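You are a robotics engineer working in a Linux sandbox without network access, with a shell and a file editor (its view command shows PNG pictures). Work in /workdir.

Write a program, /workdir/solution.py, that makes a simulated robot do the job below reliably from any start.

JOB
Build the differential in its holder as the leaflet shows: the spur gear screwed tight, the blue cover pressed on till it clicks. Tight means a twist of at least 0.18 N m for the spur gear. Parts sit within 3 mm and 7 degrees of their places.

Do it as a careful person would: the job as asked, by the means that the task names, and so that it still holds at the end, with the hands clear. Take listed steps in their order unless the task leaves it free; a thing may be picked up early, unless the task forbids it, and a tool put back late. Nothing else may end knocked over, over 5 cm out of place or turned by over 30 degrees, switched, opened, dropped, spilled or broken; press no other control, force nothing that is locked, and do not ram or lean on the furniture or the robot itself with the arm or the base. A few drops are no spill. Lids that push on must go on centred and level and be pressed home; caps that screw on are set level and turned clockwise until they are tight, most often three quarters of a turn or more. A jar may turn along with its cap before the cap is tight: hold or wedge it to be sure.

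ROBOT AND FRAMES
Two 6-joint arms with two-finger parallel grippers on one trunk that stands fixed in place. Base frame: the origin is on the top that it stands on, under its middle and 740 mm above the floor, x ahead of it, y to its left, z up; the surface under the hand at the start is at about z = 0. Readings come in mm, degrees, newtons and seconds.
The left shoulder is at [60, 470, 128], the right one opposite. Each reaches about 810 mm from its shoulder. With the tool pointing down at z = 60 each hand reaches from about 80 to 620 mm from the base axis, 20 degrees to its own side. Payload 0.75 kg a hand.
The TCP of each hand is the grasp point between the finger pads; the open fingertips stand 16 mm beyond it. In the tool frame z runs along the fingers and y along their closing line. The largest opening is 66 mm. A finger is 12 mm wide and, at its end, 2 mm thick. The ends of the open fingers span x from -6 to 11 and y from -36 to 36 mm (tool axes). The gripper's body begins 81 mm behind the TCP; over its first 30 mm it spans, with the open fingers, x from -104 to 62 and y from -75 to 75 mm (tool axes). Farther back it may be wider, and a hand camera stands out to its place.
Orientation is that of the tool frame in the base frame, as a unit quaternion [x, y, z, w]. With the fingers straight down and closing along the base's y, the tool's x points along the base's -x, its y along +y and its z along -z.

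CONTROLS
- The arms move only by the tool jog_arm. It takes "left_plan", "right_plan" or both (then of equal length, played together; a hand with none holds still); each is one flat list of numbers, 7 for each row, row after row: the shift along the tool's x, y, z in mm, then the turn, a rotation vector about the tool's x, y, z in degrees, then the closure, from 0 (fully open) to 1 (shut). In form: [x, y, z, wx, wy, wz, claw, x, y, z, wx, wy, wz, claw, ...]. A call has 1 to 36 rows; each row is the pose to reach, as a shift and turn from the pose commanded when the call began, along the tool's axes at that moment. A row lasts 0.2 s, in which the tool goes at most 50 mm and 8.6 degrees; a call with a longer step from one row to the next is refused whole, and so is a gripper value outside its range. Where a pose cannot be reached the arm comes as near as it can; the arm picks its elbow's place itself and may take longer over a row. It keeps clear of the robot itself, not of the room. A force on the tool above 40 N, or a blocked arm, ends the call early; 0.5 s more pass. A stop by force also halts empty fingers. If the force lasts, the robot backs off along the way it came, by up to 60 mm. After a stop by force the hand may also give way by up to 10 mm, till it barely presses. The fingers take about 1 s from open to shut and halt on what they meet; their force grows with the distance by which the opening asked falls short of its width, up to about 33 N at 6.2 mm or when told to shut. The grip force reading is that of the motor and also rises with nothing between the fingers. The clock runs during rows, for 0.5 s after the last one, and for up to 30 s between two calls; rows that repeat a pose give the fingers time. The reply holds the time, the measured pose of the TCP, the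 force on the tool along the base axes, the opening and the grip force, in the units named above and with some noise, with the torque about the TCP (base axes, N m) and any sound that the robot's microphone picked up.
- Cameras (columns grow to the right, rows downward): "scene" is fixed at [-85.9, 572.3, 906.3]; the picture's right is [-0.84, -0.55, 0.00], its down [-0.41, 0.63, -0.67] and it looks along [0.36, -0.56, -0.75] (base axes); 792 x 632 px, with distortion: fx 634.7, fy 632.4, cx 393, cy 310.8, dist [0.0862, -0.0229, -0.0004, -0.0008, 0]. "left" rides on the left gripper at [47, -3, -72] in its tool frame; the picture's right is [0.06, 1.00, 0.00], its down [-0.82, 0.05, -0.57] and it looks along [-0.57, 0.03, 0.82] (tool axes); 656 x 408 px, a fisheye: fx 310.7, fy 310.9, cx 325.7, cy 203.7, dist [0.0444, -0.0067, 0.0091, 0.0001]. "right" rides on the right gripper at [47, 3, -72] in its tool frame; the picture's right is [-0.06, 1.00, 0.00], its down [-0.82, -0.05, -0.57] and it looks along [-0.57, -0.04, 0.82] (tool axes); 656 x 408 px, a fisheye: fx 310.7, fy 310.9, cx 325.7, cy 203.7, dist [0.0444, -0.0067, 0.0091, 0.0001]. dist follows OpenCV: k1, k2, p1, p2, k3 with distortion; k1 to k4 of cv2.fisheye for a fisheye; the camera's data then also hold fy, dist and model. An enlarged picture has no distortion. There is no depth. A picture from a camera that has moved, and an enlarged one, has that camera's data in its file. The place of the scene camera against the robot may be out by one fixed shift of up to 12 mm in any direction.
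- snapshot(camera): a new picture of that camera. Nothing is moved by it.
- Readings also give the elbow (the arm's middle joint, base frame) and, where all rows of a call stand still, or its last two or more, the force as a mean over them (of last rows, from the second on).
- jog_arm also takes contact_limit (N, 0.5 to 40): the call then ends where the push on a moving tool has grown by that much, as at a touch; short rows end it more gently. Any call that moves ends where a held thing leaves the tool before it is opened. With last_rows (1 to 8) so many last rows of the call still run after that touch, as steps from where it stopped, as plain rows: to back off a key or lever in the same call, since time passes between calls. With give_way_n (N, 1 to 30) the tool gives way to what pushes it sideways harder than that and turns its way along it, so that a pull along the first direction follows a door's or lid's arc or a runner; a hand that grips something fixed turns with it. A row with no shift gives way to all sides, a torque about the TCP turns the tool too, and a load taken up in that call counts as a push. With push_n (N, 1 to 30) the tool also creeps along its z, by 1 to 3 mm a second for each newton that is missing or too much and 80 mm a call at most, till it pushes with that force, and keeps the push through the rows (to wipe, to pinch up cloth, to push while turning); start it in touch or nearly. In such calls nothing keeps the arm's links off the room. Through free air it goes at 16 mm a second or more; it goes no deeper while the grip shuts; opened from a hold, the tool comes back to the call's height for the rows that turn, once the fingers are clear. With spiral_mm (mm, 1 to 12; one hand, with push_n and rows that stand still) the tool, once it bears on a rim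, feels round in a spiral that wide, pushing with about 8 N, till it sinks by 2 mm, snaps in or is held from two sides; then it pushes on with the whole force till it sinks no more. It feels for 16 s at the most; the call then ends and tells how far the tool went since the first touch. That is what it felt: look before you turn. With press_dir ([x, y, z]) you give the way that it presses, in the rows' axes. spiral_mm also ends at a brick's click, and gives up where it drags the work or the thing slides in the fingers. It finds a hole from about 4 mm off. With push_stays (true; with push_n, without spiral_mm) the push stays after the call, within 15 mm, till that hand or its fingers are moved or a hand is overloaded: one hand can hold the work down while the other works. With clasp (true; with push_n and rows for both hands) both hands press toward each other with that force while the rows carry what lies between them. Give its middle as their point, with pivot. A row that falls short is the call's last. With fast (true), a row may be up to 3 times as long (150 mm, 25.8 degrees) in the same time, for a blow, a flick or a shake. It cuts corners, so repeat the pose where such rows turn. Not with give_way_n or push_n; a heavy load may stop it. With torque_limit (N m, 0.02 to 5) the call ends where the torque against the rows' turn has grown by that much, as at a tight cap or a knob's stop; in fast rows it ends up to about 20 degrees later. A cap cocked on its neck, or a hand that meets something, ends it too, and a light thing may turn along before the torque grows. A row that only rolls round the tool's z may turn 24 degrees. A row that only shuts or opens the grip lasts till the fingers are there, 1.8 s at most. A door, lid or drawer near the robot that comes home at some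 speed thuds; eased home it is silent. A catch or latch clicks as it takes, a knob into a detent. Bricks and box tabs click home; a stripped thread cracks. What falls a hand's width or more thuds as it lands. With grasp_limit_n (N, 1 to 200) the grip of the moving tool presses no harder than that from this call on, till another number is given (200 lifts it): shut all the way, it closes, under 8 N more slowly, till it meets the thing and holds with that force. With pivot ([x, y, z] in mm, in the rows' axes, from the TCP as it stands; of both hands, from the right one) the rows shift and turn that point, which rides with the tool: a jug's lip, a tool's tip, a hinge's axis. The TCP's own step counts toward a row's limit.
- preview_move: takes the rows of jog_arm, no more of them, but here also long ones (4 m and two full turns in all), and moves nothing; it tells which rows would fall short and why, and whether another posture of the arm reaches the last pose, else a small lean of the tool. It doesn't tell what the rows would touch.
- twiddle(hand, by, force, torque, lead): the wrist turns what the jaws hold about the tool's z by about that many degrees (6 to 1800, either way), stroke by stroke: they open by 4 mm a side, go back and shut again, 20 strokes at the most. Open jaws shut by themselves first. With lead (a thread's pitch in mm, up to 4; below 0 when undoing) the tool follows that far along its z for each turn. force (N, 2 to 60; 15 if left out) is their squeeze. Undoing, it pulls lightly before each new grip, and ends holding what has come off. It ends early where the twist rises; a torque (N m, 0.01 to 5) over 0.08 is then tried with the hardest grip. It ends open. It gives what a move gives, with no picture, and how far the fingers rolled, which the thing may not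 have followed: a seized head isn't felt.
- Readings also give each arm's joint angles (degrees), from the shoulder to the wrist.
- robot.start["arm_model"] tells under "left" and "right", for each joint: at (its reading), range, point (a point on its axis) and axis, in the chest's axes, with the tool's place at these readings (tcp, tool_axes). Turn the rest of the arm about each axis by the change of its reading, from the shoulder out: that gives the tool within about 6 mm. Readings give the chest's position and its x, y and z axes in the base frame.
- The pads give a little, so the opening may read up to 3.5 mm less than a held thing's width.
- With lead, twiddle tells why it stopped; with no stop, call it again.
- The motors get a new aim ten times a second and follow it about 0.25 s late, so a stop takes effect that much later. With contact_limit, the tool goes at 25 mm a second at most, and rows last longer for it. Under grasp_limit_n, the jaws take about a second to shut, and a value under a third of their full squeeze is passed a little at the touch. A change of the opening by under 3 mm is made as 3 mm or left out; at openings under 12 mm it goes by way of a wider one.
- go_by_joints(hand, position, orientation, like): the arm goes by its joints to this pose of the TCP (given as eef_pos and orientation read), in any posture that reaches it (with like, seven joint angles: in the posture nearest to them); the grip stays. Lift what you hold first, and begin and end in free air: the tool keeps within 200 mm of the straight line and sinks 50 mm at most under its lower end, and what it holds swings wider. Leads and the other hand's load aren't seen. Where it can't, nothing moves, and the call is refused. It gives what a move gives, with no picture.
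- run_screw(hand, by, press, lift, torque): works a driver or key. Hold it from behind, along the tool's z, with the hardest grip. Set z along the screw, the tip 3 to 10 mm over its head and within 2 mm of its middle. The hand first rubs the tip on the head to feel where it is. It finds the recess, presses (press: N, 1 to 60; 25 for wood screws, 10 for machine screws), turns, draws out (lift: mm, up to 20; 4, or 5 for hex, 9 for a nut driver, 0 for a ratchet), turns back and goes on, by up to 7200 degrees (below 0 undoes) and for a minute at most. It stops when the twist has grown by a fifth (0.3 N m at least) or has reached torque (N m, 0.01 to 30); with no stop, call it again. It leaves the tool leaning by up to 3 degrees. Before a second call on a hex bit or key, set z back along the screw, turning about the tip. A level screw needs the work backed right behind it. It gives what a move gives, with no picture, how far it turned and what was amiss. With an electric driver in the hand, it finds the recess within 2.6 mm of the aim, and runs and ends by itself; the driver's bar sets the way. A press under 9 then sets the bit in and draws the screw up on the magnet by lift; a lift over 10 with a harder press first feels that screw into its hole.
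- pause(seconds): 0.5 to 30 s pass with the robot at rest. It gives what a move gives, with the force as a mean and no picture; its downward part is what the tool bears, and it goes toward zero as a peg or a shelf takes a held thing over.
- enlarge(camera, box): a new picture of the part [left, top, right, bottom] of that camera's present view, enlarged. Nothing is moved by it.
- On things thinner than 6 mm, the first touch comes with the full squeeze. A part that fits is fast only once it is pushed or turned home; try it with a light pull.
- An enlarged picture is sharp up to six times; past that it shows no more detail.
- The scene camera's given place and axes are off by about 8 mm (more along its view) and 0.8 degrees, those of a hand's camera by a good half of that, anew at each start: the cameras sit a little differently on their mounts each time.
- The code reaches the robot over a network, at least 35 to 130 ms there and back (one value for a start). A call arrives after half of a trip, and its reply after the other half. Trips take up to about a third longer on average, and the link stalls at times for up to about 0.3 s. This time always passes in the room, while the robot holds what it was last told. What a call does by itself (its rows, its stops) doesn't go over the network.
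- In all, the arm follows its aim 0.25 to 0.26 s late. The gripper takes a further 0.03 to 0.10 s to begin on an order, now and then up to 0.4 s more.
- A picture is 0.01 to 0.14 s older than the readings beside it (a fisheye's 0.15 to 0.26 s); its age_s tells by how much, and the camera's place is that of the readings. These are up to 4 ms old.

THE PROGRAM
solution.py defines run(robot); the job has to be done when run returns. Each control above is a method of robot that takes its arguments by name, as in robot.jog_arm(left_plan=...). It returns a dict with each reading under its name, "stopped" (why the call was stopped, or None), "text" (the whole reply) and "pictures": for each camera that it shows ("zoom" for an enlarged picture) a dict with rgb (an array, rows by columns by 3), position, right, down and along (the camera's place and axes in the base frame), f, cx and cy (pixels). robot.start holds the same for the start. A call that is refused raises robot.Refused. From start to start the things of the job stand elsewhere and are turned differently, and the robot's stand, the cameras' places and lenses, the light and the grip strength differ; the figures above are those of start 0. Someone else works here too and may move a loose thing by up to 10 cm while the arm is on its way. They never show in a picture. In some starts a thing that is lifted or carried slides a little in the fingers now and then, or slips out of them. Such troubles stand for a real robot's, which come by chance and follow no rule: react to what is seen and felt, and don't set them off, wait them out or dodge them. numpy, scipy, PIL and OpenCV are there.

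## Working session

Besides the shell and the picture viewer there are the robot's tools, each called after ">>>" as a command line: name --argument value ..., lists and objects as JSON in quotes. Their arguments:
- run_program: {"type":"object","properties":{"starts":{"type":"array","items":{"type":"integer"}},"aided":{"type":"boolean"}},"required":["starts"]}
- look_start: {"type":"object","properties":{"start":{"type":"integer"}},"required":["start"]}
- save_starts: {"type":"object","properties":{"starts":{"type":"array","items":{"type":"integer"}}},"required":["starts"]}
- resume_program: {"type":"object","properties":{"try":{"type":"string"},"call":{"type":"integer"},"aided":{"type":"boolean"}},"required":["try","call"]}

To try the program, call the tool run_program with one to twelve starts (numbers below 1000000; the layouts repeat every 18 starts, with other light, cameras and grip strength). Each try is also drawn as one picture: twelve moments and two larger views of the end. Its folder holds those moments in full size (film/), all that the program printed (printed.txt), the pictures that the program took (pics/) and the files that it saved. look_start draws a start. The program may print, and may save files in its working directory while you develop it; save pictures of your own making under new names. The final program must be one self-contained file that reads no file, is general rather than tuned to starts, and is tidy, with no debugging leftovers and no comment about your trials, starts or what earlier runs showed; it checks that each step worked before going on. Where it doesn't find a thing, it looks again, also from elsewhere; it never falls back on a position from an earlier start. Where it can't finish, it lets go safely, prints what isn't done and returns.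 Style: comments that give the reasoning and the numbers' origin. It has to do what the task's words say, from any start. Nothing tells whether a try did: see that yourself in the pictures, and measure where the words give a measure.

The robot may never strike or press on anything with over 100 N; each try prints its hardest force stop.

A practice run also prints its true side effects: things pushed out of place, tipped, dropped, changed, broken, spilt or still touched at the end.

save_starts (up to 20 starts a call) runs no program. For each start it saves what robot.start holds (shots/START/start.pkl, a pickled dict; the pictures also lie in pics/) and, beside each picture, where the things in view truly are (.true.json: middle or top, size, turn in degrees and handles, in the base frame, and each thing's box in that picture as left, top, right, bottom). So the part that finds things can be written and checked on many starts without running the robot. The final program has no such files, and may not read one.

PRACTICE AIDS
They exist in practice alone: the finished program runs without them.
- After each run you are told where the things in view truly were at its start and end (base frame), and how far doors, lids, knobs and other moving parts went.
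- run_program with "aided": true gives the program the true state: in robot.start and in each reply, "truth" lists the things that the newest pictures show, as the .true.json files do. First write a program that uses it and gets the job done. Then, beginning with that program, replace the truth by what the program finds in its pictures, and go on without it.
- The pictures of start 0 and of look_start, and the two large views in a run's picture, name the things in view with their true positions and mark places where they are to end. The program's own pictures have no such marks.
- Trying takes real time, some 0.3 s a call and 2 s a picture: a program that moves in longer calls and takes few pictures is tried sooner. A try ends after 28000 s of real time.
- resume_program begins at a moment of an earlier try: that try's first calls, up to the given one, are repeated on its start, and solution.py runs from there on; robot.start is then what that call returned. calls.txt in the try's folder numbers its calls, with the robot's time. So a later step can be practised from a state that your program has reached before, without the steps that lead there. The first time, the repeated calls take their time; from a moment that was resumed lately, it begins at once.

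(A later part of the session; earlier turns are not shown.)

```bash
cd /workdir && cat src/10_vision.py src/20_shapes.py
```

```text
import numpy as np
import cv2
from scipy.optimize import least_squares
from scipy.spatial.transform import Rotation

X, Y, Z = np.eye(3)


def unit(v):
    v = np.asarray(v, float)
    return v / (np.linalg.norm(v, axis=-1, keepdims=True) + 1e-12)


def turn(vector):
    """Rotation matrix of a rotation vector in degrees."""
    return cv2.Rodrigues(np.radians(np.array(vector, float)))[0]


def turn_of(R):
    """Rotation vector, in degrees, of a rotation matrix."""
    return Rotation.from_matrix(R).as_rotvec(degrees=True)


def swing(a, b):
    """Smallest rotation vector (degrees) that takes direction a to direction b."""
    c = np.cross(unit(a), unit(b))
    return unit(c) * np.degrees(np.arctan2(np.linalg.norm(c), unit(a) @ unit(b)))


def wrap(angle, period=360.0):
    return (angle + period / 2) % period - period / 2


class Pose:
    """A rigid placement: p is the origin (mm), the columns of R are the axes."""

    def __init__(self, p=(0, 0, 0), R=np.eye(3)):
        self.p, self.R = np.array(p, float), np.array(R, float)

    def __mul__(self, other):
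        return Pose(self.p + self.R @ other.p, self.R @ other.R)

    def __call__(self, points):
        return np.asarray(points, float) @ self.R.T + self.p

    def inv(self):
        return Pose(-self.R.T @ self.p, self.R.T)

    def moved(self, shift=(0, 0, 0), rotation=(0, 0, 0)):
        """Shifted, and turned about its own origin, both in the parent frame."""
        return Pose(self.p + shift, turn(rotation) @ self.R)

    @property
    def axis(self):
        return self.R[:, 2]

    @property
    def yaw(self):
        R = turn(swing(self.axis, Z if self.axis[2] > 0 else -Z)) @ self.R
        return np.degrees(np.arctan2(R[1, 0], R[0, 0]))


def flat(x, y, z=0.0, yaw=0.0):
    return Pose((x, y, z), turn(Z * yaw))


class Shape:
    """Edges and rough solids of a thing, in its own frame (z up, origin under its middle)."""

    def __init__(self):
        self.curves, self.walls, self.solids = [], [], []

    def ring(self, r, z, at=(0, 0), keep=None):
        a = np.linspace(0, 2 * np.pi, max(16, int(2 * np.pi * r / 0.5)), endpoint=False)
        if keep is not None:
            a = a[keep(np.degrees(a))]
        c, s = np.cos(a), np.sin(a)
        self.curves.append((np.c_[at[0] + r * c, at[1] + r * s, z + 0 * a], np.c_[-s, c, 0 * a]))
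        return self

    def line(self, a, b, trim=0.5):
        a, b = np.array(a, float), np.array(b, float)
        length = np.linalg.norm(b - a)
        s = np.arange(trim, length - trim + 1e-6, 0.5)[:, None] / length
        self.curves.append((a + s * (b - a), np.tile((b - a) / length, (len(s), 1))))
        return self

    def wall(self, r, z0, z1, at=(0, 0)):
        """A cylinder's side, which shows as two outline strokes that depend on the view."""
        self.walls.append((r, np.array([*at, z0], float), np.array([*at, z1], float)))
        return self

    def tube(self, inner, outer, z0, z1, at=(0, 0)):
        """A solid that hides what lies behind it; a little undersize so that it spares its own edges."""
        def inside(P, m=0.25):
            r = np.hypot(P[..., 0] - at[0], P[..., 1] - at[1])
            return (r > (inner + m if inner else -1)) & (r < outer - m) & (P[..., 2] > z0 - 0.01) & (P[..., 2] < z1 - m)
        self.solids.append(inside)
        return self

    def block(self, low, high):
        low, high = np.array(low) + 0.25, np.array(high) - 0.25
        self.solids.append(lambda P: ((P > low) & (P < high)).all(-1))
        return self

    def add(self, other, pose, edges=True):
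        if edges:
            self.curves += [(pose(P), T @ pose.R.T) for P, T in other.curves]
            self.walls += [(r, pose(a), pose(b)) for r, a, b in other.walls]
        back = pose.inv()
        self.solids.append(lambda P: other.inside(back(P)))
        return self

    def inside(self, P):
        hit = np.zeros(P.shape[:-1], bool)
        for solid in self.solids:
            hit |= solid(P)
        return hit

    def edges(self, eye):
        """Edge points and their tangents, with the outlines as seen from eye."""
        curves = list(self.curves)
        for r, a, b in self.walls:
            axis = unit(b - a)
            d = eye - a - (eye - a) @ axis * axis
            reach = np.linalg.norm(d)
            if reach > 1.3 * r:
                for side in (1, -1):
                    out = r * (r / reach * unit(d) + side * np.sqrt(1 - (r / reach) ** 2) * np.cross(axis, unit(d)))
                    curves += Shape().line(a + out, b + out).curves
        return np.vstack([c[0] for c in curves]), np.vstack([c[1] for c in curves])


def camera_pose(picture):
    axes = np.array([picture[k] for k in ("right", "down", "along")], float).T
    return Pose(picture["position"], Rotation.from_matrix(axes).as_matrix())


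class View:
    """An enlarged (so undistorted) picture, with the means to find shapes in it."""

    def __init__(self, picture):
        self.rgb = np.ascontiguousarray(picture["rgb"])
        self.cam = camera_pose(picture)
        self.f, self.c = float(picture["f"]), np.array([picture["cx"], picture["cy"]], float)
        self.size = np.array(self.rgb.shape[1::-1])
        self.blockers = []
        self._tensors = {}

    def project(self, P):
        Q = (np.asarray(P) - self.cam.p) @ self.cam.R
        return self.f * Q[..., :2] / np.maximum(Q[..., 2:], 1.0) + self.c

    def ray(self, uv):
        d = (np.asarray(uv, float) - self.c) / self.f
        return unit(np.concatenate([d, np.ones(d.shape[:-1] + (1,))], -1) @ self.cam.R.T)

    def pixel_mm(self, point):
        return (point - self.cam.p) @ self.cam.axis / self.f

    def tensor(self, blur):
        """Colour gradients' outer product. The square root evens out grain between dark and light."""
        if blur not in self._tensors:
            image = cv2.GaussianBlur(np.sqrt(self.rgb.astype(np.float32) + 6), (0, 0), blur)
            gx, gy = (cv2.Sobel(image, cv2.CV_32F, *d) * (blur / 8) for d in ((1, 0), (0, 1)))
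            self._tensors[blur] = np.dstack([(gx * gx).mean(2), (gx * gy).mean(2), (gy * gy).mean(2)])
        return self._tensors[blur]

    def contrast(self, uv, normal, blur):
        """Gradient across an edge of this normal at uv (2-D arrays of points), less that along it."""
        t = cv2.remap(self.tensor(blur), uv.astype(np.float32), None, cv2.INTER_LINEAR)
        nx, ny = normal[..., 0], normal[..., 1]
        across = t[..., 0] * nx * nx + 2 * t[..., 1] * nx * ny + t[..., 2] * ny * ny
        along = t[..., 0] + t[..., 2] - across
        return np.maximum(np.sqrt(np.maximum(across, 0)) - 1.5 * np.sqrt(np.maximum(along, 0)), 0)

    def visible(self, shape, pose, count):
        """About count edge points of the shape (own frame) that nothing known hides, with tangents."""
        eye = pose.inv()(self.cam.p)
        P, T = shape.edges(eye)
        uv = self.project(pose(P))
        keep = np.flatnonzero(((uv > 4) & (uv < self.size - 5)).all(1))
        keep = keep[::max(1, len(keep) // (2 * count))]
        P, T = P[keep], T[keep]
        steps = np.r_[0.5:6:0.6, 6:30:1.2, 30:130:2.5]
        rays = P[:, None] + steps[:, None] * unit(eye - P)[:, None]
        hidden = shape.inside(rays).any(1)
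        for other, place in self.blockers:
            hidden |= other.inside((place.inv() * pose)(rays)).any(1)
        return P[~hidden], T[~hidden]

    def normals(self, P, T):
        uv = self.project(P)
        d = unit(self.project(P + 0.05 * T) - uv)
        return uv, np.stack([-d[..., 1], d[..., 0]], -1)

    def scores(self, shape, pose, shifts, blur, count=150):
        """Mean edge support (0 to 1) of the shape at pose, for each of many shifts."""
        P, T = self.visible(shape, pose, count)
        if len(P) < 12:
            return np.zeros(len(shifts))
        P = pose(P)
        _, normal = self.normals(P, T @ pose.R.T)
        out = []
        for i in range(0, len(shifts), 4000):
            e = self.contrast(self.project(P + shifts[i:i + 4000, None]), normal, blur)
            out.append((e / (e + EDGE)).mean(1))
        return np.concatenate(out)

    def refine(self, shape, start, prior=None, spread=(5.0, 5.0), reach=6.0, count=350):
        """Pull the shape's edges onto the picture's, from reach pixels away.

        Each edge point weighs all the gradient peaks on its normal by strength and nearness, and the
        nearness scale shrinks round by round. spread (mm, degrees; one value or three of each) says how
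        far the pose may be from prior. The result carries the share of edge points that found an edge."""
        prior = prior or start
        stiffness = 1 / np.r_[np.broadcast_to(spread[0], 3), np.radians(np.broadcast_to(spread[1], 3))] ** 2
        pose = Pose(start.p, start.R)
        pose.support, pose.points, pose.sigma = 0.0, 0, np.full(6, 99.0)
        scales = np.r_[np.geomspace(max(reach / 2, 0.8), 0.7, 6), 0.7]
        for i, scale in enumerate(scales):
            if i % 3 == 0:
                P0, T0 = self.visible(shape, pose, count)
            if len(P0) < 20:
                break
            P = pose(P0)
            uv, normal = self.normals(P, T0 @ pose.R.T)
            s = np.arange(-np.ceil(3 * scale + 1), np.ceil(3 * scale + 1) + 0.1, 0.5)
            e = self.contrast(uv[:, None] + s[:, None] * normal[:, None], normal[:, None], 1.0)
            left, mid, right = e[:, :-2], e[:, 1:-1], e[:, 2:]
            peak = (mid > left) & (mid >= right)
            place = s[1:-1] + 0.25 * (left - right) / np.minimum(left - 2 * mid + right, -1e-9) * peak
            strength = peak * mid ** 2 / (mid ** 2 + EDGE ** 2)
            Q = (P - self.cam.p) @ self.cam.R
            g = np.c_[normal, -(normal * Q[:, :2]).sum(1) / Q[:, 2]] * (self.f / Q[:, 2:]) @ self.cam.R.T
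            J = np.c_[g, np.cross(P - pose.p, g)]
            offset = np.r_[pose.p - prior.p, np.radians(turn_of(pose.R @ prior.R.T))]
            step = np.zeros(6)
            for _ in range(5):
                near = strength * np.exp(-0.5 * ((place - (J @ step)[:, None]) / scale) ** 2)
                total = near.sum(1)
                aim = (near * place).sum(1) / (total + 1e-9)
                # Neighbouring points share their errors, so the picture counts as 40 measurements.
                w = total / (total + 0.3) * 40 / len(P) / (0.5 * scale) ** 2
                H = J.T @ (w[:, None] * J) + np.diag(stiffness)
                step = np.linalg.solve(H, J.T @ (w * aim) - stiffness * offset)
            pose = pose.moved(step[:3], np.degrees(step[3:]))
            pose.support, pose.points = float(np.minimum(total, 1).mean()), len(P)
            pose.sigma = np.sqrt(np.diag(np.linalg.inv(H))) * np.repeat([1, 180 / np.pi], 3)
        return pose

    def search(self, shape, guess, span, yaws=(0,), depths=(0,), spread=(5.0, 5.0), tries=3, up=Z):
        """The best fit within span mm of the guess, across the direction up."""
        pixel = self.pixel_mm(guess.p)
        blur = 1.5 if span < 60 * pixel else 2.5
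        axis = np.arange(-span, span + 1e-6, blur * pixel * 1.2)
        plane = np.stack(np.meshgrid(axis, axis, [0.0]), -1).reshape(-1, 3) @ turn(swing(Z, up)).T
        sight = unit(guess.p - self.cam.p)
        found = []
        for yaw in yaws:
            turned = guess.moved(rotation=guess.axis * yaw)
            for depth in depths:
                start = turned.moved(sight * depth)
                s = self.scores(shape, start, plane, blur, 100).reshape(len(axis), -1)
                tops = np.flatnonzero(s >= cv2.dilate(s, np.ones((5, 5))))
                found += [(s.flat[k], start.moved(plane[k])) for k in tops[np.argsort(-s.flat[tops])[:tries]]]
        found.sort(key=lambda f: -f[0])
        fits = [self.refine(shape, start, spread=spread, reach=3 * blur) for _, start in found[:tries]]
        return max(fits, key=lambda f: f.support)


EDGE = 0.05


# ---------------------------------------------------------------------------------------------------
# The things. All sizes are in mm and were measured from close pictures of them.

UPSIDE_DOWN = turn(X * 180)


def rings(*pairs, **where):
    shape = Shape()
    for r, z in pairs:
        shape.ring(r, z, **where)
    return shape


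def flipped(shape, height):
    return Shape().add(shape, Pose((0, 0, height), UPSIDE_DOWN))


def cup_shape():
    """Shaft up."""
    shape = rings((9, 24), (5, 24), (5, 44.8), (3.8, 46), (9, 0.9), (8.2, 0), (6, 0))
    return shape.wall(9, 1, 23.6).wall(5, 24.4, 44.8).tube(6, 9, 0.4, 14).tube(0, 9, 14, 24).tube(0, 5, 23, 45.4)


def bearing_shape():
    shape = rings((13.4, 8), (12.3, 8), (10, 8), (9, 8), (14, 7.4), (8.2, 7.2), (14, 0.55))
    return shape.wall(14, 0.8, 7.2).tube(8.2, 14, 0.5, 7.5)


def bevel_shape():
    """Teeth up."""
    def cone(P):
        r, z = np.hypot(P[..., 0], P[..., 1]), P[..., 2]
        bore = 5.5 + np.maximum(0, np.abs(z - 4) - 3)
        return (r > bore) & (r < 17.4) & (z > 0.25) & (z < 7.75) & (z < 2.4 + (18 - r) * 0.58)
    shape = rings((9, 8), (6.25, 8), (5.2, 7), (17.7, 3.1), (17.5, 0), (6.25, 0), (5.2, 1))
    shape.solids.append(cone)
    return shape


def spider_shape():
    """Origin in the middle of the cross, pins along x and y."""
    def cone(P):
        z = P[..., 2]
        return (z > 9.9) & (z < 16.5) & (np.hypot(P[..., 0], P[..., 1]) < 0.4 * z + 0.2)
    arm = rings((2.3, 22.1), (7, 16.75)).wall(2.5, 4.2, 9.2).wall(2.5, 17.4, 21.6).tube(0, 2.5, 0, 22.1)
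    arm.solids.append(cone)
    for k in range(10):
        for y in (-0.52, 0.52):
            tooth = flat(0, 0, 0, 18 + 36 * k)
            arm.line(tooth([5, y, 9.45]), tooth([8.22, y, 16.15]))
    shape = Shape().block([-3.5] * 3, [3.5] * 3)
    for k in range(4):
        quarter = flat(0, 0, 0, 90 * k)
        shape.line(quarter([3.5, -3.5, 3.5]), quarter([3.5, 3.5, 3.5])).add(arm, quarter * Pose(R=turn(Y * 90)))
    return shape


def case_shape():
    """Flats across x and y, slots on the diagonals."""
    def body(P):
        x, y, z = np.abs(P[..., 0]), np.abs(P[..., 1]), P[..., 2]
        r = np.hypot(x, y)
        wall = (r > 19.3) & ((z < 23.7) | (np.abs(x - y) > 4.6) & ((z < 27.7) | (z < 37.2) & (r < 22.2)))
        return (z > 9.2) & (np.maximum(x, y) < 23.7) & (r < 26.7) & ((r > 5.5) & (z < 13.7) | wall)
    shape = rings((19, 37), (20, 38), (21.7, 38), (22.5, 37.2), keep=lambda a: np.abs(wrap(a - 45, 90)) > 10.3)
    shape.ring(5.2, 14).solids.append(body)
    for z in (9, 28):
        shape.ring(27, z, keep=lambda a: np.abs(wrap(a, 90)) > 28)
    for k in range(4):
        side, slot = flat(0, 0, 0, 90 * k), flat(0, 0, 0, 90 * k + 45)
        for z in (9, 28):
            shape.line(side([24, -12.4, z]), side([24, 12.4, z]))
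        for s in (1, -1):
            shape.line(side([24, 12.4 * s, 9]), side([24, 12.4 * s, 28]))
            for x in (18.8, 22.3):
                shape.line(slot([x, 2.9 * s, 28.3]), slot([x, 2.9 * s, 37]))
    return shape


def spur_shape():
    shape = rings((23.5, 14), (24.5, 13), (8, 14), (8, 21.2), (7.2, 22), (6.2, 22), (5.2, 21))
    return shape.wall(8, 14, 21.1).tube(5.3, 26.5, 0, 12).tube(5.3, 24, 0, 13.8).tube(5.6, 8, 0, 21.5)


def holder_shape():
    """The plate's long side and the jaws lie along y."""
    shape = rings((21.65, 34.8), (21.93, 8.25), (15.56, 35), (14.2, 33.7), (14.2, 32.1), (10.64, 32.1), (9.44, 30.8))
    shape.wall(22, 8.3, 34.3).tube(14.3, 22, 0, 34).tube(9.5, 22, 0, 31.3).block([-39.4, -54.1, -1], [39.4, 54.1, 7.8])
    for s in (1, -1):
        shape.line([39.44 * s, -53, 7.8], [39.44 * s, 53, 7.8]).line([-38, 54.13 * s, 7.8], [38, 54.13 * s, 7.8])
        for y, z in ((33, 50), (26.5, 50), (24.5, 48)):
            shape.line([-10.5, y * s, z], [10.5, y * s, z])
        shape.block([-10.85, min(24.5 * s, 33 * s), 0], [10.85, max(24.5 * s, 33 * s), 49])
        for t in (1, -1):
            shape.ring(3.7, 11.4, (30 * t, 45.3 * s)).line([10.85 * t, 26.6 * s, 50], [10.85 * t, 32.5 * s, 50])
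            for y in (24.5, 33):
                shape.line([10.85 * t, y * s, 8.8], [10.85 * t, y * s, 47.8])
    return shape


HOLDER = holder_shape()
SEAL = rings((26.8, 3), (23, 2.9), (23, 0.3), (27, 0.6)).tube(23, 27, 0, 3)
COVER = rings((17.22, 10.5), (10.45, 10.5), (9.55, 9.6), (9.55, 8.4), (17.45, 0.1))
COVER.wall(17.5, 0, 10.1).tube(9.6, 17.5, 8.4, 10.2).tube(14.2, 17.5, 0, 10.2)

# In the tool frame the fingertips are edges along x at z = TIP; PINCH is midway between them.
TIP, TIP_FAR, TIP_NEAR = 16.0, -1.35, 8.9
PINCH = np.array([(TIP_FAR + TIP_NEAR) / 2, 0, TIP])


def finger_shape(opening):
    """Both fingers in the tool frame: wedges that thicken and widen from the tips toward the wrist."""
    def wedges(P, margin=0.6):
        x, y, h = P[..., 0], np.abs(P[..., 1]) - opening / 2, TIP - P[..., 2]
        return ((h > -margin) & (h < 70) & (y > 0.085 * h - margin) & (y < np.minimum(1 + 0.43 * h, 28) + margin)
                & (x > TIP_FAR - 0.32 * h - margin) & (x < TIP_NEAR + 0.21 * h + margin))
    shape = Shape()
    shape.solids.append(wedges)
    return shape


def finger_outline(opening):
    """The fingers' edges that the hand's camera sees best: tip, both sides, and the cut-out's point."""
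    shape = Shape()
    for mirror in ([1, 1, 1], [1, -1, 1]):
        near, far = np.array([TIP_NEAR, opening / 2, TIP]), np.array([TIP_FAR, opening / 2, TIP])
        outer, point = near + [0, 1.04, 0], near + [-6.16, 1.66, -18]
        for start, run in ((near, far - near), (far, [-9.6, 2.55, -30]), (outer, [6.18, 12.84, -30]),
                           (point, [-4.18, 1.18, -12]), (point, [2.3, 1.2, -12])):
            shape.line(start * mirror, (start + run) * mirror)
    return shape
```

```bash
cd /workdir && cat src/30_arm.py src/40_parts.py
```

```text
# ---------------------------------------------------------------------------------------------------
# The arms.

DOWN = np.diag([-1.0, 1.0, -1.0])
OPEN = 66.0
JOINTS = [0, 1, 3, 4, 5, 6]              # the readings hold a seventh joint that never moves
# Measured by ramping each joint: how far it sags under gravity and trails through friction (degrees;
# the shoulder's are for 500 mm of reach and grow with it), and its stiffness (N m per radian).
SAG = np.array([0, -1.1, -0.55, 0, -0.1, 0])
FRICTION = np.array([0.25, 0.65, 0.5, 0.08, 0.15, 0.2])
STIFFNESS = np.array([40.0, 140.0, 130.0, 10.0, 37.0, 10.0])
# Upper arm and forearm make 606 mm; at 578 the elbow is still bent by 35 degrees.
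STRETCH, WRIST = 578.0, np.array([0, 0, -200.0])
NEAR_BOX = (178, 0, 478, 250)            # the part of a hand's picture round and beyond the fingertips


class Trouble(Exception):
    """A step didn't go as planned; it may be tried again."""


def between(a, b, share):
    return Pose(a.p + share * (b.p - a.p), turn(share * turn_of(b.R @ a.R.T)) @ a.R)


def gap(a, b):
    """Distance (mm) and angle (degrees) between two poses."""
    return np.linalg.norm(b.p - a.p), np.linalg.norm(turn_of(b.R @ a.R.T))


def bearing_of(v):
    return np.degrees(np.arctan2(v[1], v[0]))


def hand_at(point, facing, lean=0.0):
    """Tool pose with the fingertips at point. facing is the compass bearing toward which the camera
    looks; lean tips the fingers that way, about their closing line."""
    R = turn(Z * facing) @ turn(-Y * lean) @ DOWN
    return Pose(np.array(point, float) - R @ PINCH, R)


class Arm:
    """One arm. Its readings are off by a fixed angle in each joint (offset, found by Job.calibrate);
    pose and all goals are true poses, with that taken out."""

    def __init__(self, robot, side):
        self.robot, self.side = robot, side
        start = robot.start
        model = start["arm_model"][side]
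        chest = Pose(start["chest position"], np.array(start["chest axes"]).T)
        self.zero, self.limits = np.array(model["at"])[JOINTS], np.array(model["range"])[JOINTS]
        self.points = chest(np.array(model["point"])[JOINTS])
        self.axes = unit(np.array(model["axis"])[JOINTS] @ chest.R.T)
        self.tool = chest * Pose(model["tcp"], Rotation.from_matrix(np.array(model["tool_axes"]).T).as_matrix())
        self.shoulder, self.sign = self.points[1], np.sign(self.points[1][1])
        self.offset, self.trim, self.heard = np.zeros(6), np.zeros((3, 6)), ""
        self.take(start)
        self.eye = self.pose.inv() * camera_pose(start["pictures"][side])
        self.aim, self.claw = None, 0.0

    def take(self, reply):
        """Note a reply. Pose and joint angles both come rounded; together they give finer angles."""
        self.reply, self.width = reply, reply[self.side + "_gripper_width"]
        self.force, self.moment = np.array(reply[self.side + "_wrist_force"]), np.array(reply[self.side + "_moment"])
        self.heard += str(reply.get("heard") or "")
        read = Pose(reply[self.side + "_eef_pos"], Rotation.from_quat(reply[self.side + "_orientation"]).as_matrix())
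        q = np.array(reply[self.side + "_joint angles"], float)[JOINTS]
        pose, J = self.forward(q)
        rows = np.vstack([np.radians(J[:3]), J[3:], np.eye(6)])
        self.q = q + np.linalg.lstsq(rows, np.r_[read.p - pose.p, turn_of(read.R @ pose.R.T), np.zeros(6)], rcond=None)[0]

    @property
    def pose(self):
        return self.forward(self.q + self.offset)[0]

    @property
    def tips(self):
        return self.pose(PINCH)

    def forward(self, q):
        """The tool's pose at these joint angles, and its Jacobian (mm and radians per radian)."""
        chain, axes, points = Pose(), [], []
        for axis, point, angle in zip(self.axes, self.points, q - self.zero):
            axes.append(chain.R @ axis)
            points.append(chain(point))
            R = turn(axis * angle)
            chain = chain * Pose(point - R @ point, R)
        pose = chain * self.tool
        return pose, np.c_[np.cross(axes, pose.p - np.array(points)), axes].T

    def inverse(self, pose, q):
        """Joint angles for a pose, by Newton's method from q."""
        q = np.array(q, float)
        for _ in range(30):
            now, J = self.forward(q)
            step = np.degrees(np.linalg.solve(J, np.r_[pose.p - now.p, np.radians(turn_of(pose.R @ now.R.T))]))
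            size = np.abs(step).max()
            q += step * min(1, 15 / (size + 1e-9))
            if size < 0.05:
                return q
        raise Trouble("a pose is out of reach")

    def outward(self, point):
        return bearing_of(point - self.shoulder)

    def stretch(self, pose):
        return np.linalg.norm(pose(WRIST) - self.shoulder)

    def posture(self, pose):
        """True joint angles for a pose: elbow up, and the wrist rolled by less than half a turn."""
        if self.stretch(pose) > STRETCH + 18:
            raise Trouble("a pose is out of reach")
        q = np.array([0, 20.0, 75, 0, 85, 0])
        q[0] = self.axes[0, 2] * wrap(self.outward(pose(WRIST)) - self.outward(self.forward(q)[0].p))
        now, J = self.forward(q)
        q[5] = np.sign(J[5, 5]) * wrap(pose.yaw - now.yaw)
        q = self.inverse(pose, q)
        if (q < self.limits[:, 0] + 3).any() or (q > self.limits[:, 1] - 3).any():
            raise Trouble("a pose is beyond a joint's range")
        return q

    def ahead(self, q, way):
        """The aim that brings the joints to the readings q, when each comes there in this way (1, -1 or 0)."""
        reach = np.linalg.norm((self.forward(q)[0].p - self.shoulder)[:2]) / 500
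        return q + (SAG + FRICTION * way) * [1, reach, 1, 1, 1, 1] + self.trim[way, range(6)]

    def anchor(self):
        """Rows count from the commanded pose, which no reading tells; so command a known one."""
        self.aim_q = self.ahead(self.q, np.zeros(6, int))
        self.aim = self.forward(self.aim_q)[0]
        try:
            self.take(self.robot.go_by_joints(hand=self.side, position=self.aim.p.tolist(),
                                              orientation=Rotation.from_matrix(self.aim.R).as_quat().tolist()))
        except self.robot.Refused:
            self.aim_q = self.q.copy()
            self.aim = self.forward(self.q)[0]

    def send(self, aims, **options):
        """Command a run of joint aims, cut up to suit the limits on rows (50 mm, 8.6 degrees) and calls."""
        poses = [self.aim]
        for q in aims:
            last, pose = poses[-1], self.forward(q)[0]
            distance, angle = gap(last, pose)
            n = int(max(distance / 45, angle / 8.3)) + 1
            poses += [between(last, pose, (i + 1) / n) for i in range(n)]
        for i in range(1, len(poses), 36):
            steps = [self.aim.inv() * pose for pose in poses[i:i + 36]]
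            rows = [float(v) for step in steps for v in (*step.p, *turn_of(step.R), self.claw)]
            self.take(self.robot.jog_arm(**{self.side + "_plan": rows}, **options))
            self.aim = poses[i + len(steps) - 1]
            if self.reply["stopped"]:
                why = self.reply["stopped"]
                self.anchor()
                raise Trouble(why)
        self.aim_q = np.array(aims[-1])

    def load(self, force, q):
        """The turn of the joints' aims (degrees) that presses the fingertips with this force."""
        pose, J = self.forward(q)
        torque = J.T @ np.r_[force, np.cross(pose.R @ PINCH, force)] / 1000
        return np.degrees(torque / STIFFNESS)

    def move(self, goal, speed=30.0, touching=False, push=0.0):
        """Go straight to goal, at up to speed mm a row, easing in and out.

        With push, the move ends pressing down with so many newtons; the aims for that come from the
        joints' stiffness, since an aim that merely lay deeper would also shove sideways."""
        if self.aim is None:
            self.anchor()
        start, first, last = self.pose, self.q + self.offset, self.posture(goal)
        distance = np.linalg.norm(goal.p - start.p)
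        n = int(max(1.5 * distance / speed, np.abs(last - first)[3:].max() / 5, 0.8 * np.sqrt(distance), push / 2)) + 2
        t = np.arange(1, n + 1) / n
        shares, path = t * t * (3 - 2 * t), [first]
        for share in shares:
            R = self.forward(first + share * (last - first))[0].R
            path.append(self.inverse(Pose(start.p + share * (goal.p - start.p), R), path[-1]))
        moving, aims, bend = np.ptp(path, axis=0) > 0.05, [], self.load(-Z * push, last)
        for share, before, q in zip(shares, path, path[1:]):
            way = (np.sign(q - before) * moving).astype(int)
            aims.append(self.ahead(q - self.offset, way) + share * bend)
        self.send(aims + aims[-1:])
        if not (touching or push):
            error = last - self.offset - self.q
            if np.abs(error).max() > 4 or np.linalg.norm(self.pose.p - goal.p) > 20:
                self.anchor()
                raise Trouble("the arm didn't get where it was sent")
            self.trim[way, range(6)] += 0.2 * np.clip(error, -0.5, 0.5) * moving
            self.trim = np.clip(self.trim, -0.5, 0.5)

    def settle(self, goal, across=1.0, height=1.0, tries=10, speed=15.0, **options):
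        """Move, and repeat while the fingertips are off: each command lands with about 1 mm of scatter."""
        for k in range(tries):
            self.move(goal, speed, **options)
            error = (self.tips - goal(PINCH)) / (1 + 0.06 * k)
            if np.linalg.norm(error[:2]) < across and abs(error[2]) < height:
                break
        note("   settle", k + 1, self.tips - goal(PINCH))

    def shift(self, by, **options):
        self.move(self.pose.moved(by), **options)

    def roll(self, angle, step, lead=0.0, **options):
        """Turn the last joint alone, clockwise as seen from above, sinking by lead mm for each turn."""
        J = self.forward(self.q)[1]
        sink = np.degrees(np.linalg.solve(J, [0, 0, -lead / 360, 0, 0, 0]))
        way = sink - np.sign(J[5, 5]) * np.eye(6)[5]
        n = int(np.ceil(abs(angle) / step))
        self.send([self.aim_q + way * angle * min(i + 1, n) / n for i in range(n + 1)], **options)

    def grip(self, opening, **options):
        self.claw = float(np.clip(1 - opening / OPEN, 0, 1))
        self.send([self.aim_q] * 2, **options)

    def look(self, box=NEAR_BOX):
        view = View(self.robot.enlarge(camera=self.side, box=list(box))["pictures"]["zoom"])
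        view.tool = self.pose
        view.cam = view.tool * self.eye
        view.blockers = [(finger_shape(self.width), view.tool)]
        return view

    def calibrate_eye(self):
        """The camera's given place is some millimetres off; its view of the fingers puts that right."""
        view = self.look()
        view.cam, view.blockers = self.eye, []
        fit = view.search(finger_outline(self.width), Pose(), 14, depths=np.arange(-12, 13, 3), spread=(6, 0.5))
        if fit.support > 0.55:
            self.eye = fit.inv() * self.eye
        return fit.support > 0.55


# ---------------------------------------------------------------------------------------------------
# The parts, in the leaflet's order. Heights are those of a part's origin above the table, in the holder.

class Part:
    def __init__(self, name, shape, radius, height, width, grip, stops, release, seat,
                 corners=None, facings=(60, 75, 45, 90), base=0.0, gape=14, wall=0.0):
        self.name, self.shape, self.radius, self.height = name, shape, radius, height
        self.width, self.grip = width, grip      # its width between the fingertips, and their height on it
        self.opening = min(OPEN, width + gape)
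        self.wall = wall                         # if it is taken by its wall: that wall's radius
        self.box = (120, 0, 470, 250) if wall else NEAR_BOX
        self.stops = stops                       # heights at which it is lined up: just above each close fit
        self.release, self.seat = release, seat  # where it is let go, and where it belongs
        self.corners = corners                   # if not round: its turn against the holder, every 90 degrees
        self.facings = facings                   # the hand's bearings against the holder that keep it off the jaws
        self.base = base                         # its origin's height when it lies on the table
        self.place = None                        # where it was last seen


def make_parts():
    cup, bearing, bevel = cup_shape(), bearing_shape(), bevel_shape()
    return [
        Part("lower drive cup", cup, 9, 46, 10, 35, (37,), 9.5, 8),
        Part("lower bearing", bearing, 14, 8, 28, 3.5, (57, 38), 33, 32, facings=(75, 90, 60)),
        Part("case", case_shape(), 27, 38, 48, 21, (57,), 32.5, 32, corners=0, facings=(90,)),
        Part("lower bevel gear", bevel, 18, 8, 35.6, 0.3, (73.5,), 71, 46),
        Part("spider", spider_shape(), 22, 8, 33.5, 3, (75.5,), 68.5, 58.5, corners=45, facings=(45,), base=7.5, gape=8),
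        Part("upper bevel gear", flipped(bevel, 8), 18, 8, 35.6, 4.7, (73,), 66.5, 63),
        Part("seal ring", SEAL, 27, 3, 4, 0.3, (74,), 71.5, 60, gape=3.7, wall=25.2),
        Part("spur gear", spur_shape(), 28.5, 22, 16, 16, (75,), 67.3, 67.3),
        Part("upper bearing", bearing, 14, 8, 28, 3, (88,), 77.5, 77),
        Part("cover", COVER, 17.5, 10.5, 35, 4, (88,), 79, 78),
        Part("upper drive cup", flipped(cup, 46), 9, 46, 18, 35, (89,), 64, 63),
    ]
```

```bash
cd /workdir && cat src/60_job.py
```

```text
# ---------------------------------------------------------------------------------------------------
# The job.

def facing_of(tool):
    return bearing_of(tool.R[:, 1]) - 90


def tilt_of(pose):
    return np.linalg.norm(swing(Z, pose.axis))


def camera_on(arm, point, facing, lean, distance):
    """Tool pose from which the point shows at this distance, in the free part of the hand's picture."""
    R = hand_at(point, facing, lean).R
    return Pose(point - R @ (arm.eye.p + distance * turn(-Y * 18) @ Z), R)


class Job:
    def __init__(self, robot):
        self.robot = robot
        self.arms = [Arm(robot, side) for side in ("left", "right")]
        self.parts = make_parts()
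        self.holder, self.busy = None, None
        self.built = []                          # the parts in the holder, each with its pose there

    @property
    def stack(self):
        shape = Shape().add(HOLDER, Pose())
        for part, pose in self.built:
            shape.add(part.shape, pose)
        return shape

    @property
    def top(self):
        return max([50.0] + [pose.p[2] + part.height for part, pose in self.built])

    # -- getting about

    def park(self, arm):
        self.travel(arm, hand_at([330, 400 * arm.sign, 240], -30 * arm.sign))

    def use(self, arm):
        """One arm works at a time, so that the two never meet."""
        if self.busy not in (None, arm):
            self.park(self.busy)
        self.busy = arm

    def travel(self, arm, goal, floor=115.0):
        """Up, across with the fingertips no lower than floor, and down."""
        if np.linalg.norm((goal.p - arm.pose.p)[:2]) > 15 or abs(wrap(facing_of(goal) - facing_of(arm.pose))) > 10:
            if arm.tips[2] < floor - 5:
                arm.shift(Z * (floor - arm.tips[2]))
            above = goal.moved(Z * max(0, floor - goal(PINCH)[2]))
            arm.move(above, speed=45)
            if above.p[2] == goal.p[2]:
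                return
        arm.move(goal)

    def reachable(self, arm, pose_at, leans=np.arange(0, 31, 1.0)):
        """The least lean at which pose_at(lean) is within the arm's reach, or None."""
        return next((lean for lean in leans if arm.stretch(pose_at(lean)) < STRETCH), None)

    # -- calibration

    def holder_view(self, arm, point, turn_by, lean, distance):
        facing = arm.outward(point) + turn_by
        pose_at = lambda lean: camera_on(arm, point, facing, lean, distance)
        arm.move(pose_at(self.reachable(arm, pose_at, np.arange(lean, 50))), speed=45)
        return arm.look([164, 0, 492, 260])

    def find_holder(self, arm):
        """Look over the middle of the table, first for a holder that stands square, then at any turn."""
        for yaws in (np.arange(-9, 10, 4.5), np.arange(-90, 90, 5.0)):
            for x, y in ((275, -20), (230, 60), (320, 60), (320, -100), (230, -100)):
                view = self.holder_view(arm, np.array([x, y, 20.0]), 0, 0, 260)
                fit = view.search(HOLDER, flat(x, y), 90, yaws=yaws, depths=(-12, 12), spread=(15, 5), tries=8)
                note("find holder", arm.side, fit)
                if fit.support > 0.5:
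                    return view, fit
        raise Trouble("the holder wasn't found")

    def calibrate(self):
        """Each joint reads off by a fixed angle of up to some degrees. Views of the holder from several
        sides give those angles: with them, all views must show it in one place, flat on the table."""
        views = []

        def misfit(x):
            errors = [x[3:] / 3]
            for arm, q, seen in views:
                k = 3 + 6 * self.arms.index(arm)
                pose, holder = arm.forward(q + x[k:k + 6])[0] * seen, flat(x[0], x[1], 0, x[2])
                errors += [(pose(Z * 20) - holder(Z * 20)) / 0.3, turn_of(pose.R @ holder.R.T) / 0.2]
            return np.concatenate(errors)

        def learn(arm, view, fit):
            views.append((arm, arm.q.copy(), view.tool.inv() * fit))
            holder = self.holder or fit
            x = np.r_[holder.p[:2], holder.yaw, self.arms[0].offset, self.arms[1].offset]
            x = least_squares(misfit, x, loss="soft_l1", f_scale=2.0).x
            self.holder, self.arms[0].offset, self.arms[1].offset = flat(x[0], x[1], 0, x[2]), x[3:9], x[9:]
            note("calib", arm.side, fit.support, x, np.abs(misfit(x)[12:]).max())

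        for arm in self.arms:
            self.use(arm)
            for k, (turn_by, lean, distance) in enumerate(((0, 0, 250), (-40, 0, 190), (40, 0, 190), (0, 22, 180), (0, 0, 170))):
                if self.holder is None:
                    learn(arm, *self.find_holder(arm))
                    continue
                view = self.holder_view(arm, self.holder(Z * 20), turn_by, lean, distance)
                if k:
                    fit = view.search(HOLDER, self.holder, 25, yaws=(-6, -3, 0, 3, 6), spread=(15, 5), tries=4)
                else:
                    fit = view.search(HOLDER, self.holder, 70, yaws=np.arange(-12, 13, 4), depths=(-12, 12), spread=(15, 5), tries=8)
                if fit.support > 0.45:
                    learn(arm, view, fit)
            if sum(seen[0] is arm for seen in views) < 3:
                raise Trouble("the holder was seen too badly to calibrate the arm")

    # -- planning a grasp

    def obstacles(self, but):
        """What stands on the table, as upright cylinders: x, y, radius, top."""
        things = [(0, 0, 50, 900), (*self.holder.p[:2], 29, self.top)]
        things += [(*self.holder([0, y, 0])[:2], 12, 50) for y in (-29, 29)]
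        return np.array(things + [(*part.place.p[:2], part.radius, part.place.p[2] + part.height)
                                  for part in self.parts if part.place and part is not but])

    def clearance(self, tool, opening, things):
        """Least gap between the things and the open fingers or the gripper's body."""
        points = [(x, s * (opening / 2 + y), TIP - h) for h in (0, 6, 12, 20, 30, 45, 60) for s in (1, -1)
                  for x in (TIP_FAR - 0.32 * h, PINCH[0], TIP_NEAR + 0.21 * h) for y in (0.085 * h, 1 + 0.43 * h)]
        points += [(x, y, -81) for x in (-104, -50, 0, 62) for y in (-75, -25, 25, 75)]
        P = tool(points)
        sideways = np.linalg.norm(P[:, None, :2] - things[:, :2], axis=2) - things[:, 2]
        return np.maximum(sideways, P[:, 2:] - things[:, 3]).min()

    def plan(self, part):
        """The arm, the grasp (the tool's pose in the part's frame) and the facing over the holder."""
        things, plans = self.obstacles(part), []
        for arm in self.arms:
            high = self.holder(Z * max(part.stops[0] + 10 + part.grip, 112))
            ends = []
            for rank, angle in enumerate(part.facings):
                for facing in self.holder.yaw + np.array([angle, -angle, 180 - angle, angle - 180]):
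                    lean = self.reachable(arm, lambda lean: hand_at(high, facing, lean))
                    if lean is not None and abs(wrap(facing - arm.outward(high))) < 60:
                        ends.append((lean + 0.5 * rank + 0.02 * abs(wrap(facing - arm.outward(high))), lean, facing))
            if not ends:
                continue
            cost, lean, facing = min(ends)
            for angle in np.arange(0, 360, 15 if part.corners is None else 90):
                place = part.place * flat(0, 0, 0, angle)
                grasp = hand_at([0, part.wall, part.grip], 0, lean)
                tool = place * grasp
                try:
                    q = arm.posture(tool)
                    arm.posture(tool.moved(Z * 100))
                except Trouble:
                    continue
                room = self.clearance(tool, part.opening, things)
                ahead = tool([[x, y, -81] for x in (-104, 62) for y in (-75, 75)])[:, 0].max()
                plans.append((cost + 4 * max(0, 10 - room) + 0.03 * abs(q[5]) + 0.5 * max(0, abs(q[5]) - 140)
                              + 0.3 * max(0, ahead - self.holder.p[0] - 190) + 0.5 * max(0, arm.stretch(tool) - 520)
                              + 2 * abs(swing(Z, tool.R[:, 1]) @ unit(np.cross(Z, tool.R[:, 1])) - 90)
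                              + 0.05 * abs(tool.p[1] - arm.shoulder[1]), room, arm, grasp, facing, place))
        if not plans:
            raise Trouble("no hand can reach the " + part.name)
        note("plan", part.name, [(p[2].side, round(p[0]), round(p[1]), round(facing_of(p[5] * p[3])), round(p[4]), round(tilt_of(Pose(R=-p[3].R)))) for p in sorted(plans, key=lambda p: p[0])[:1]])
        arm, grasp, facing, part.place = min(plans, key=lambda plan: plan[0])[2:]
        return arm, grasp, facing

    # -- picking

    def sight(self, arm, part, span, spread):
        """Look at a part that lies before the hand, and correct its place."""
        view = arm.look(part.box)
        yaws = (0,) if part.corners is None else (-10, -5, 0, 5, 10)
        fit = view.search(part.shape, part.place, span, yaws=yaws, depths=(-4, 0, 4) if span > 5 else (0,), spread=spread)
        note("sight", part.name, fit, view=view, items=[(part.shape, fit)], part=part)
        if fit.support < 0.4:
            part.place = None
            raise Trouble("the " + part.name + " isn't where it was")
        part.place = fit

    def in_hand(self, view, part, held):
        fit = view.search(part.shape, view.tool * held, 4, spread=(2, 3))
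        return view.tool.inv() * fit, fit

    def straddle(self, arm, part, grasp, opening):
        """Bring the fingers down on both sides of a part, looking at it twice on the way."""
        above = lambda height: part.place * grasp.moved(Z * (part.height - grasp(PINCH)[2] + height))
        arm.grip(opening)
        self.travel(arm, above(35))
        self.sight(arm, part, 15, (6, 4))
        arm.settle(above(7), 2, 2)
        self.sight(arm, part, 4, (3, 3))
        narrow = opening - part.width < 6
        if narrow:
            arm.settle(above(2.5), 0.5, 1)
        goal = part.place * grasp
        arm.settle(goal, 1.2, 0.7, tries=4, speed=2 if narrow else 15, touching=True)
        note("at grasp", goal.inv() * arm.pose)
        if (arm.tips - goal(PINCH))[2] > 1.5:
            raise Trouble("the fingers didn't get down beside the " + part.name)

    def widen_gap(self, arm, part, grasp):
        """The seal lies round a boss with a gap of 2.4 mm. Pushed over, it leaves room for a fingertip."""
        self.straddle(arm, part, grasp.moved(Y * (3.2 - part.wall) + Z * 0.7), 64)
        arm.grip(2 * part.radius)
        arm.grip(62)
        arm.shift(Z * 10, touching=True)

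    def pick(self, arm, part, grasp):
        """Take the part up. Returns its pose in the tool's frame."""
        self.use(arm)
        if part.wall:
            self.widen_gap(arm, part, grasp)
        self.straddle(arm, part, grasp, part.opening)
        held = arm.pose.inv() * part.place
        arm.grip(0)
        note("width", arm.width, part.width, arm.reply[arm.side + "_grasp_force"])
        if not max(1.5, part.width - 5) < arm.width < part.width + 2.5:
            raise Trouble("the fingers didn't close on the " + part.name)
        held.p[1] -= held(grasp(PINCH))[1]
        arm.shift(Z * 40, touching=True)
        view = arm.look(part.box)
        held, fit = self.in_hand(view, part, held)
        note("held", (grasp * held), fit.support, view=view, items=[(part.shape, fit)])
        if fit.support < 0.35:
            raise Trouble("the " + part.name + " isn't in the hand")
        part.place = None
        return held

    # -- placing

    def tool_for(self, part, held, height, facing):
        """Tool pose that has the held part upright on the holder's axis at this height."""
        target = self.holder * flat(0, 0, height, part.corners or 0)
        spin = wrap(facing - facing_of(target * held.inv()))
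        return target * flat(0, 0, 0, spin if part.corners is None else 90 * round(spin / 90)) * held.inv()

    def survey_stack(self, view):
        fit = view.search(self.stack, self.holder, 3, spread=(1.0, 0.4))
        if fit.support > 0.35:
            self.holder = fit
        return fit

    def measure(self, arm, part, held):
        """One picture of both the held part and the holder. Returns the part's pose in the hand and in the holder."""
        view = arm.look(part.box)
        held, fit = self.in_hand(view, part, held)
        view.blockers.append((part.shape, fit))
        base = self.survey_stack(view)
        note("measure", self.holder.inv() * fit, "sup %.2f %.2f" % (fit.support, base.support), "holder", self.holder, view=view, items=[(self.stack, base), (part.shape, fit)], own=1)
        if fit.support < 0.3:
            raise Trouble("the " + part.name + " isn't in the hand")
        return held, self.holder.inv() * fit

    def align(self, arm, part, held, height, facing):
        for _ in range(4):
            arm.settle(self.tool_for(part, held, height, facing), 0.6, 1.5)
            held, seen = self.measure(arm, part, held)
            if np.linalg.norm(seen.p[:2]) < 0.9 and tilt_of(seen) < 1.5:
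                break
        return held

    def place(self, arm, part, held, facing):
        high = max(part.stops[0], self.top) + 10
        self.travel(arm, self.tool_for(part, held, high, facing), floor=max(112, high + part.grip))
        held, seen = self.measure(arm, part, held)
        for _ in range(4):
            for height in part.stops:
                held = self.align(arm, part, held, height, facing)
            arm.move(self.tool_for(part, held, part.release, facing), speed=4, touching=True)
            held, seen = self.measure(arm, part, held)
            if seen.p[2] < part.release + 2:
                break
            note("STUCK", part.name, seen)
            arm.move(self.tool_for(part, held, part.stops[0], facing), speed=6, touching=True)
        arm.grip(min(part.opening, part.width + 7))
        arm.shift(Z * (max(self.top, part.seat + part.height, arm.tips[2]) + 8 - arm.tips[2]), speed=15)
        arm.grip(OPEN)
        return self.inspect(arm, part, seen)

    def inspect(self, arm, part, last):
        """Where the part has come to lie, in the holder's frame."""
        view = arm.look(part.box)
        fits = [view.search(part.shape, self.holder * flat(0, 0, z, last.yaw), 3, spread=(3, 4))
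                for z in np.r_[np.arange(part.seat, part.release + 6, 4)]]
        fit = max(fits, key=lambda f: f.support)
        seen = self.holder.inv() * fit
        note("INSPECT", part.name, seen, fit.support, "seat", part.seat, view=view, items=[(part.shape, fit)])
        self.built.append((part, flat(0, 0, part.seat, seen.yaw)))
        return seen

    # -- the spur gear and the cover

    def screw(self, part):
        """Turn the gear home by its rim, with the nearer arm, whose wrist can stand upright over it."""
        arm = min(self.arms, key=lambda arm: np.linalg.norm(arm.shoulder - self.holder.p))
        self.use(arm)
        arm.grip(OPEN)
        part.place, running = self.holder * self.built[-1][1], []
        grasp = hand_at(Z * 5, arm.outward(self.holder.p) + 150) * Pose(X * PINCH[0])
        for _ in range(7):
            self.travel(arm, flat(*part.place.p) * grasp.moved(Z * 25), floor=95)
            self.sight(arm, part, 5, (3, 3))
            arm.settle(flat(*part.place.p) * grasp, 0.7, 1.5, touching=True)
            arm.grip(0)
            arm.move(arm.pose, push=2)
            tight = False
            for _ in range(3):
                try:
                    arm.roll(100, 4, lead=1.5, torque_limit=0.15)
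                    running.append(arm.moment[2])
                except Trouble as why:
                    note("twist", arm.moment, running, why)
                    tight = self.tighten(arm, np.median(running or [0.15]))
                    break
            note("stroke", arm.width, self.holder.inv()(arm.tips), running)
            arm.grip(OPEN)
            arm.shift(Z * 25, touching=True)
            if tight:
                break
        self.sight(arm, part, 5, (3, 3))
        note("SCREWED", tight, self.holder.inv() * part.place)
        self.built[-1], part.place = (part, flat(0, 0, 63)), None

    def tighten(self, arm, running):
        for _ in range(16):
            note("  tighten", arm.moment[2])
            if arm.moment[2] > running + 0.3:
                return True
            arm.roll(1.5, 1)
        return False

    def press(self, part):
        """Press the cover down with both fingertips on its flat top, harder each time, till it snaps."""
        arm = self.busy
        facing, top = facing_of(arm.pose), self.holder(Z * (part.seat + part.height))
        top = hand_at(top, facing, self.reachable(arm, lambda lean: hand_at(top + Z * 20, facing, lean)))
        arm.grip(25)
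        arm.settle(top.moved(Z * 4), 0.7, 1)
        arm.heard = ""
        for push in range(8, 25, 2):
            arm.move(top, speed=3, push=push)
            note("press", push, arm.force, self.holder.inv()(arm.tips), arm.heard)
            if "snap" in arm.heard or arm.force[2] > 34:
                break
        arm.shift(Z * 15, touching=True)
        arm.grip(OPEN)
        self.built[-1] = (part, flat(0, 0, 77))

    # -- looking for the parts

    def survey_views(self):
        for arm in self.arms[::-1]:
            self.use(arm)
            for y in (90, 210, 330, 450)[::-1 if arm.sign > 0 else 1]:
                self.travel(arm, hand_at([280, y * arm.sign, 250], -90 * arm.sign))
                for box in ((146, 0, 356, 180), (296, 0, 506, 180)):
                    yield arm.look(box)

    def prepare(self):
        for arm in self.arms:
            self.park(arm)
        for arm in self.arms:
            arm.grip(50)
            ok = arm.calibrate_eye()
            note("eye", ok, arm.eye)
            arm.grip(OPEN)
        self.calibrate()
```

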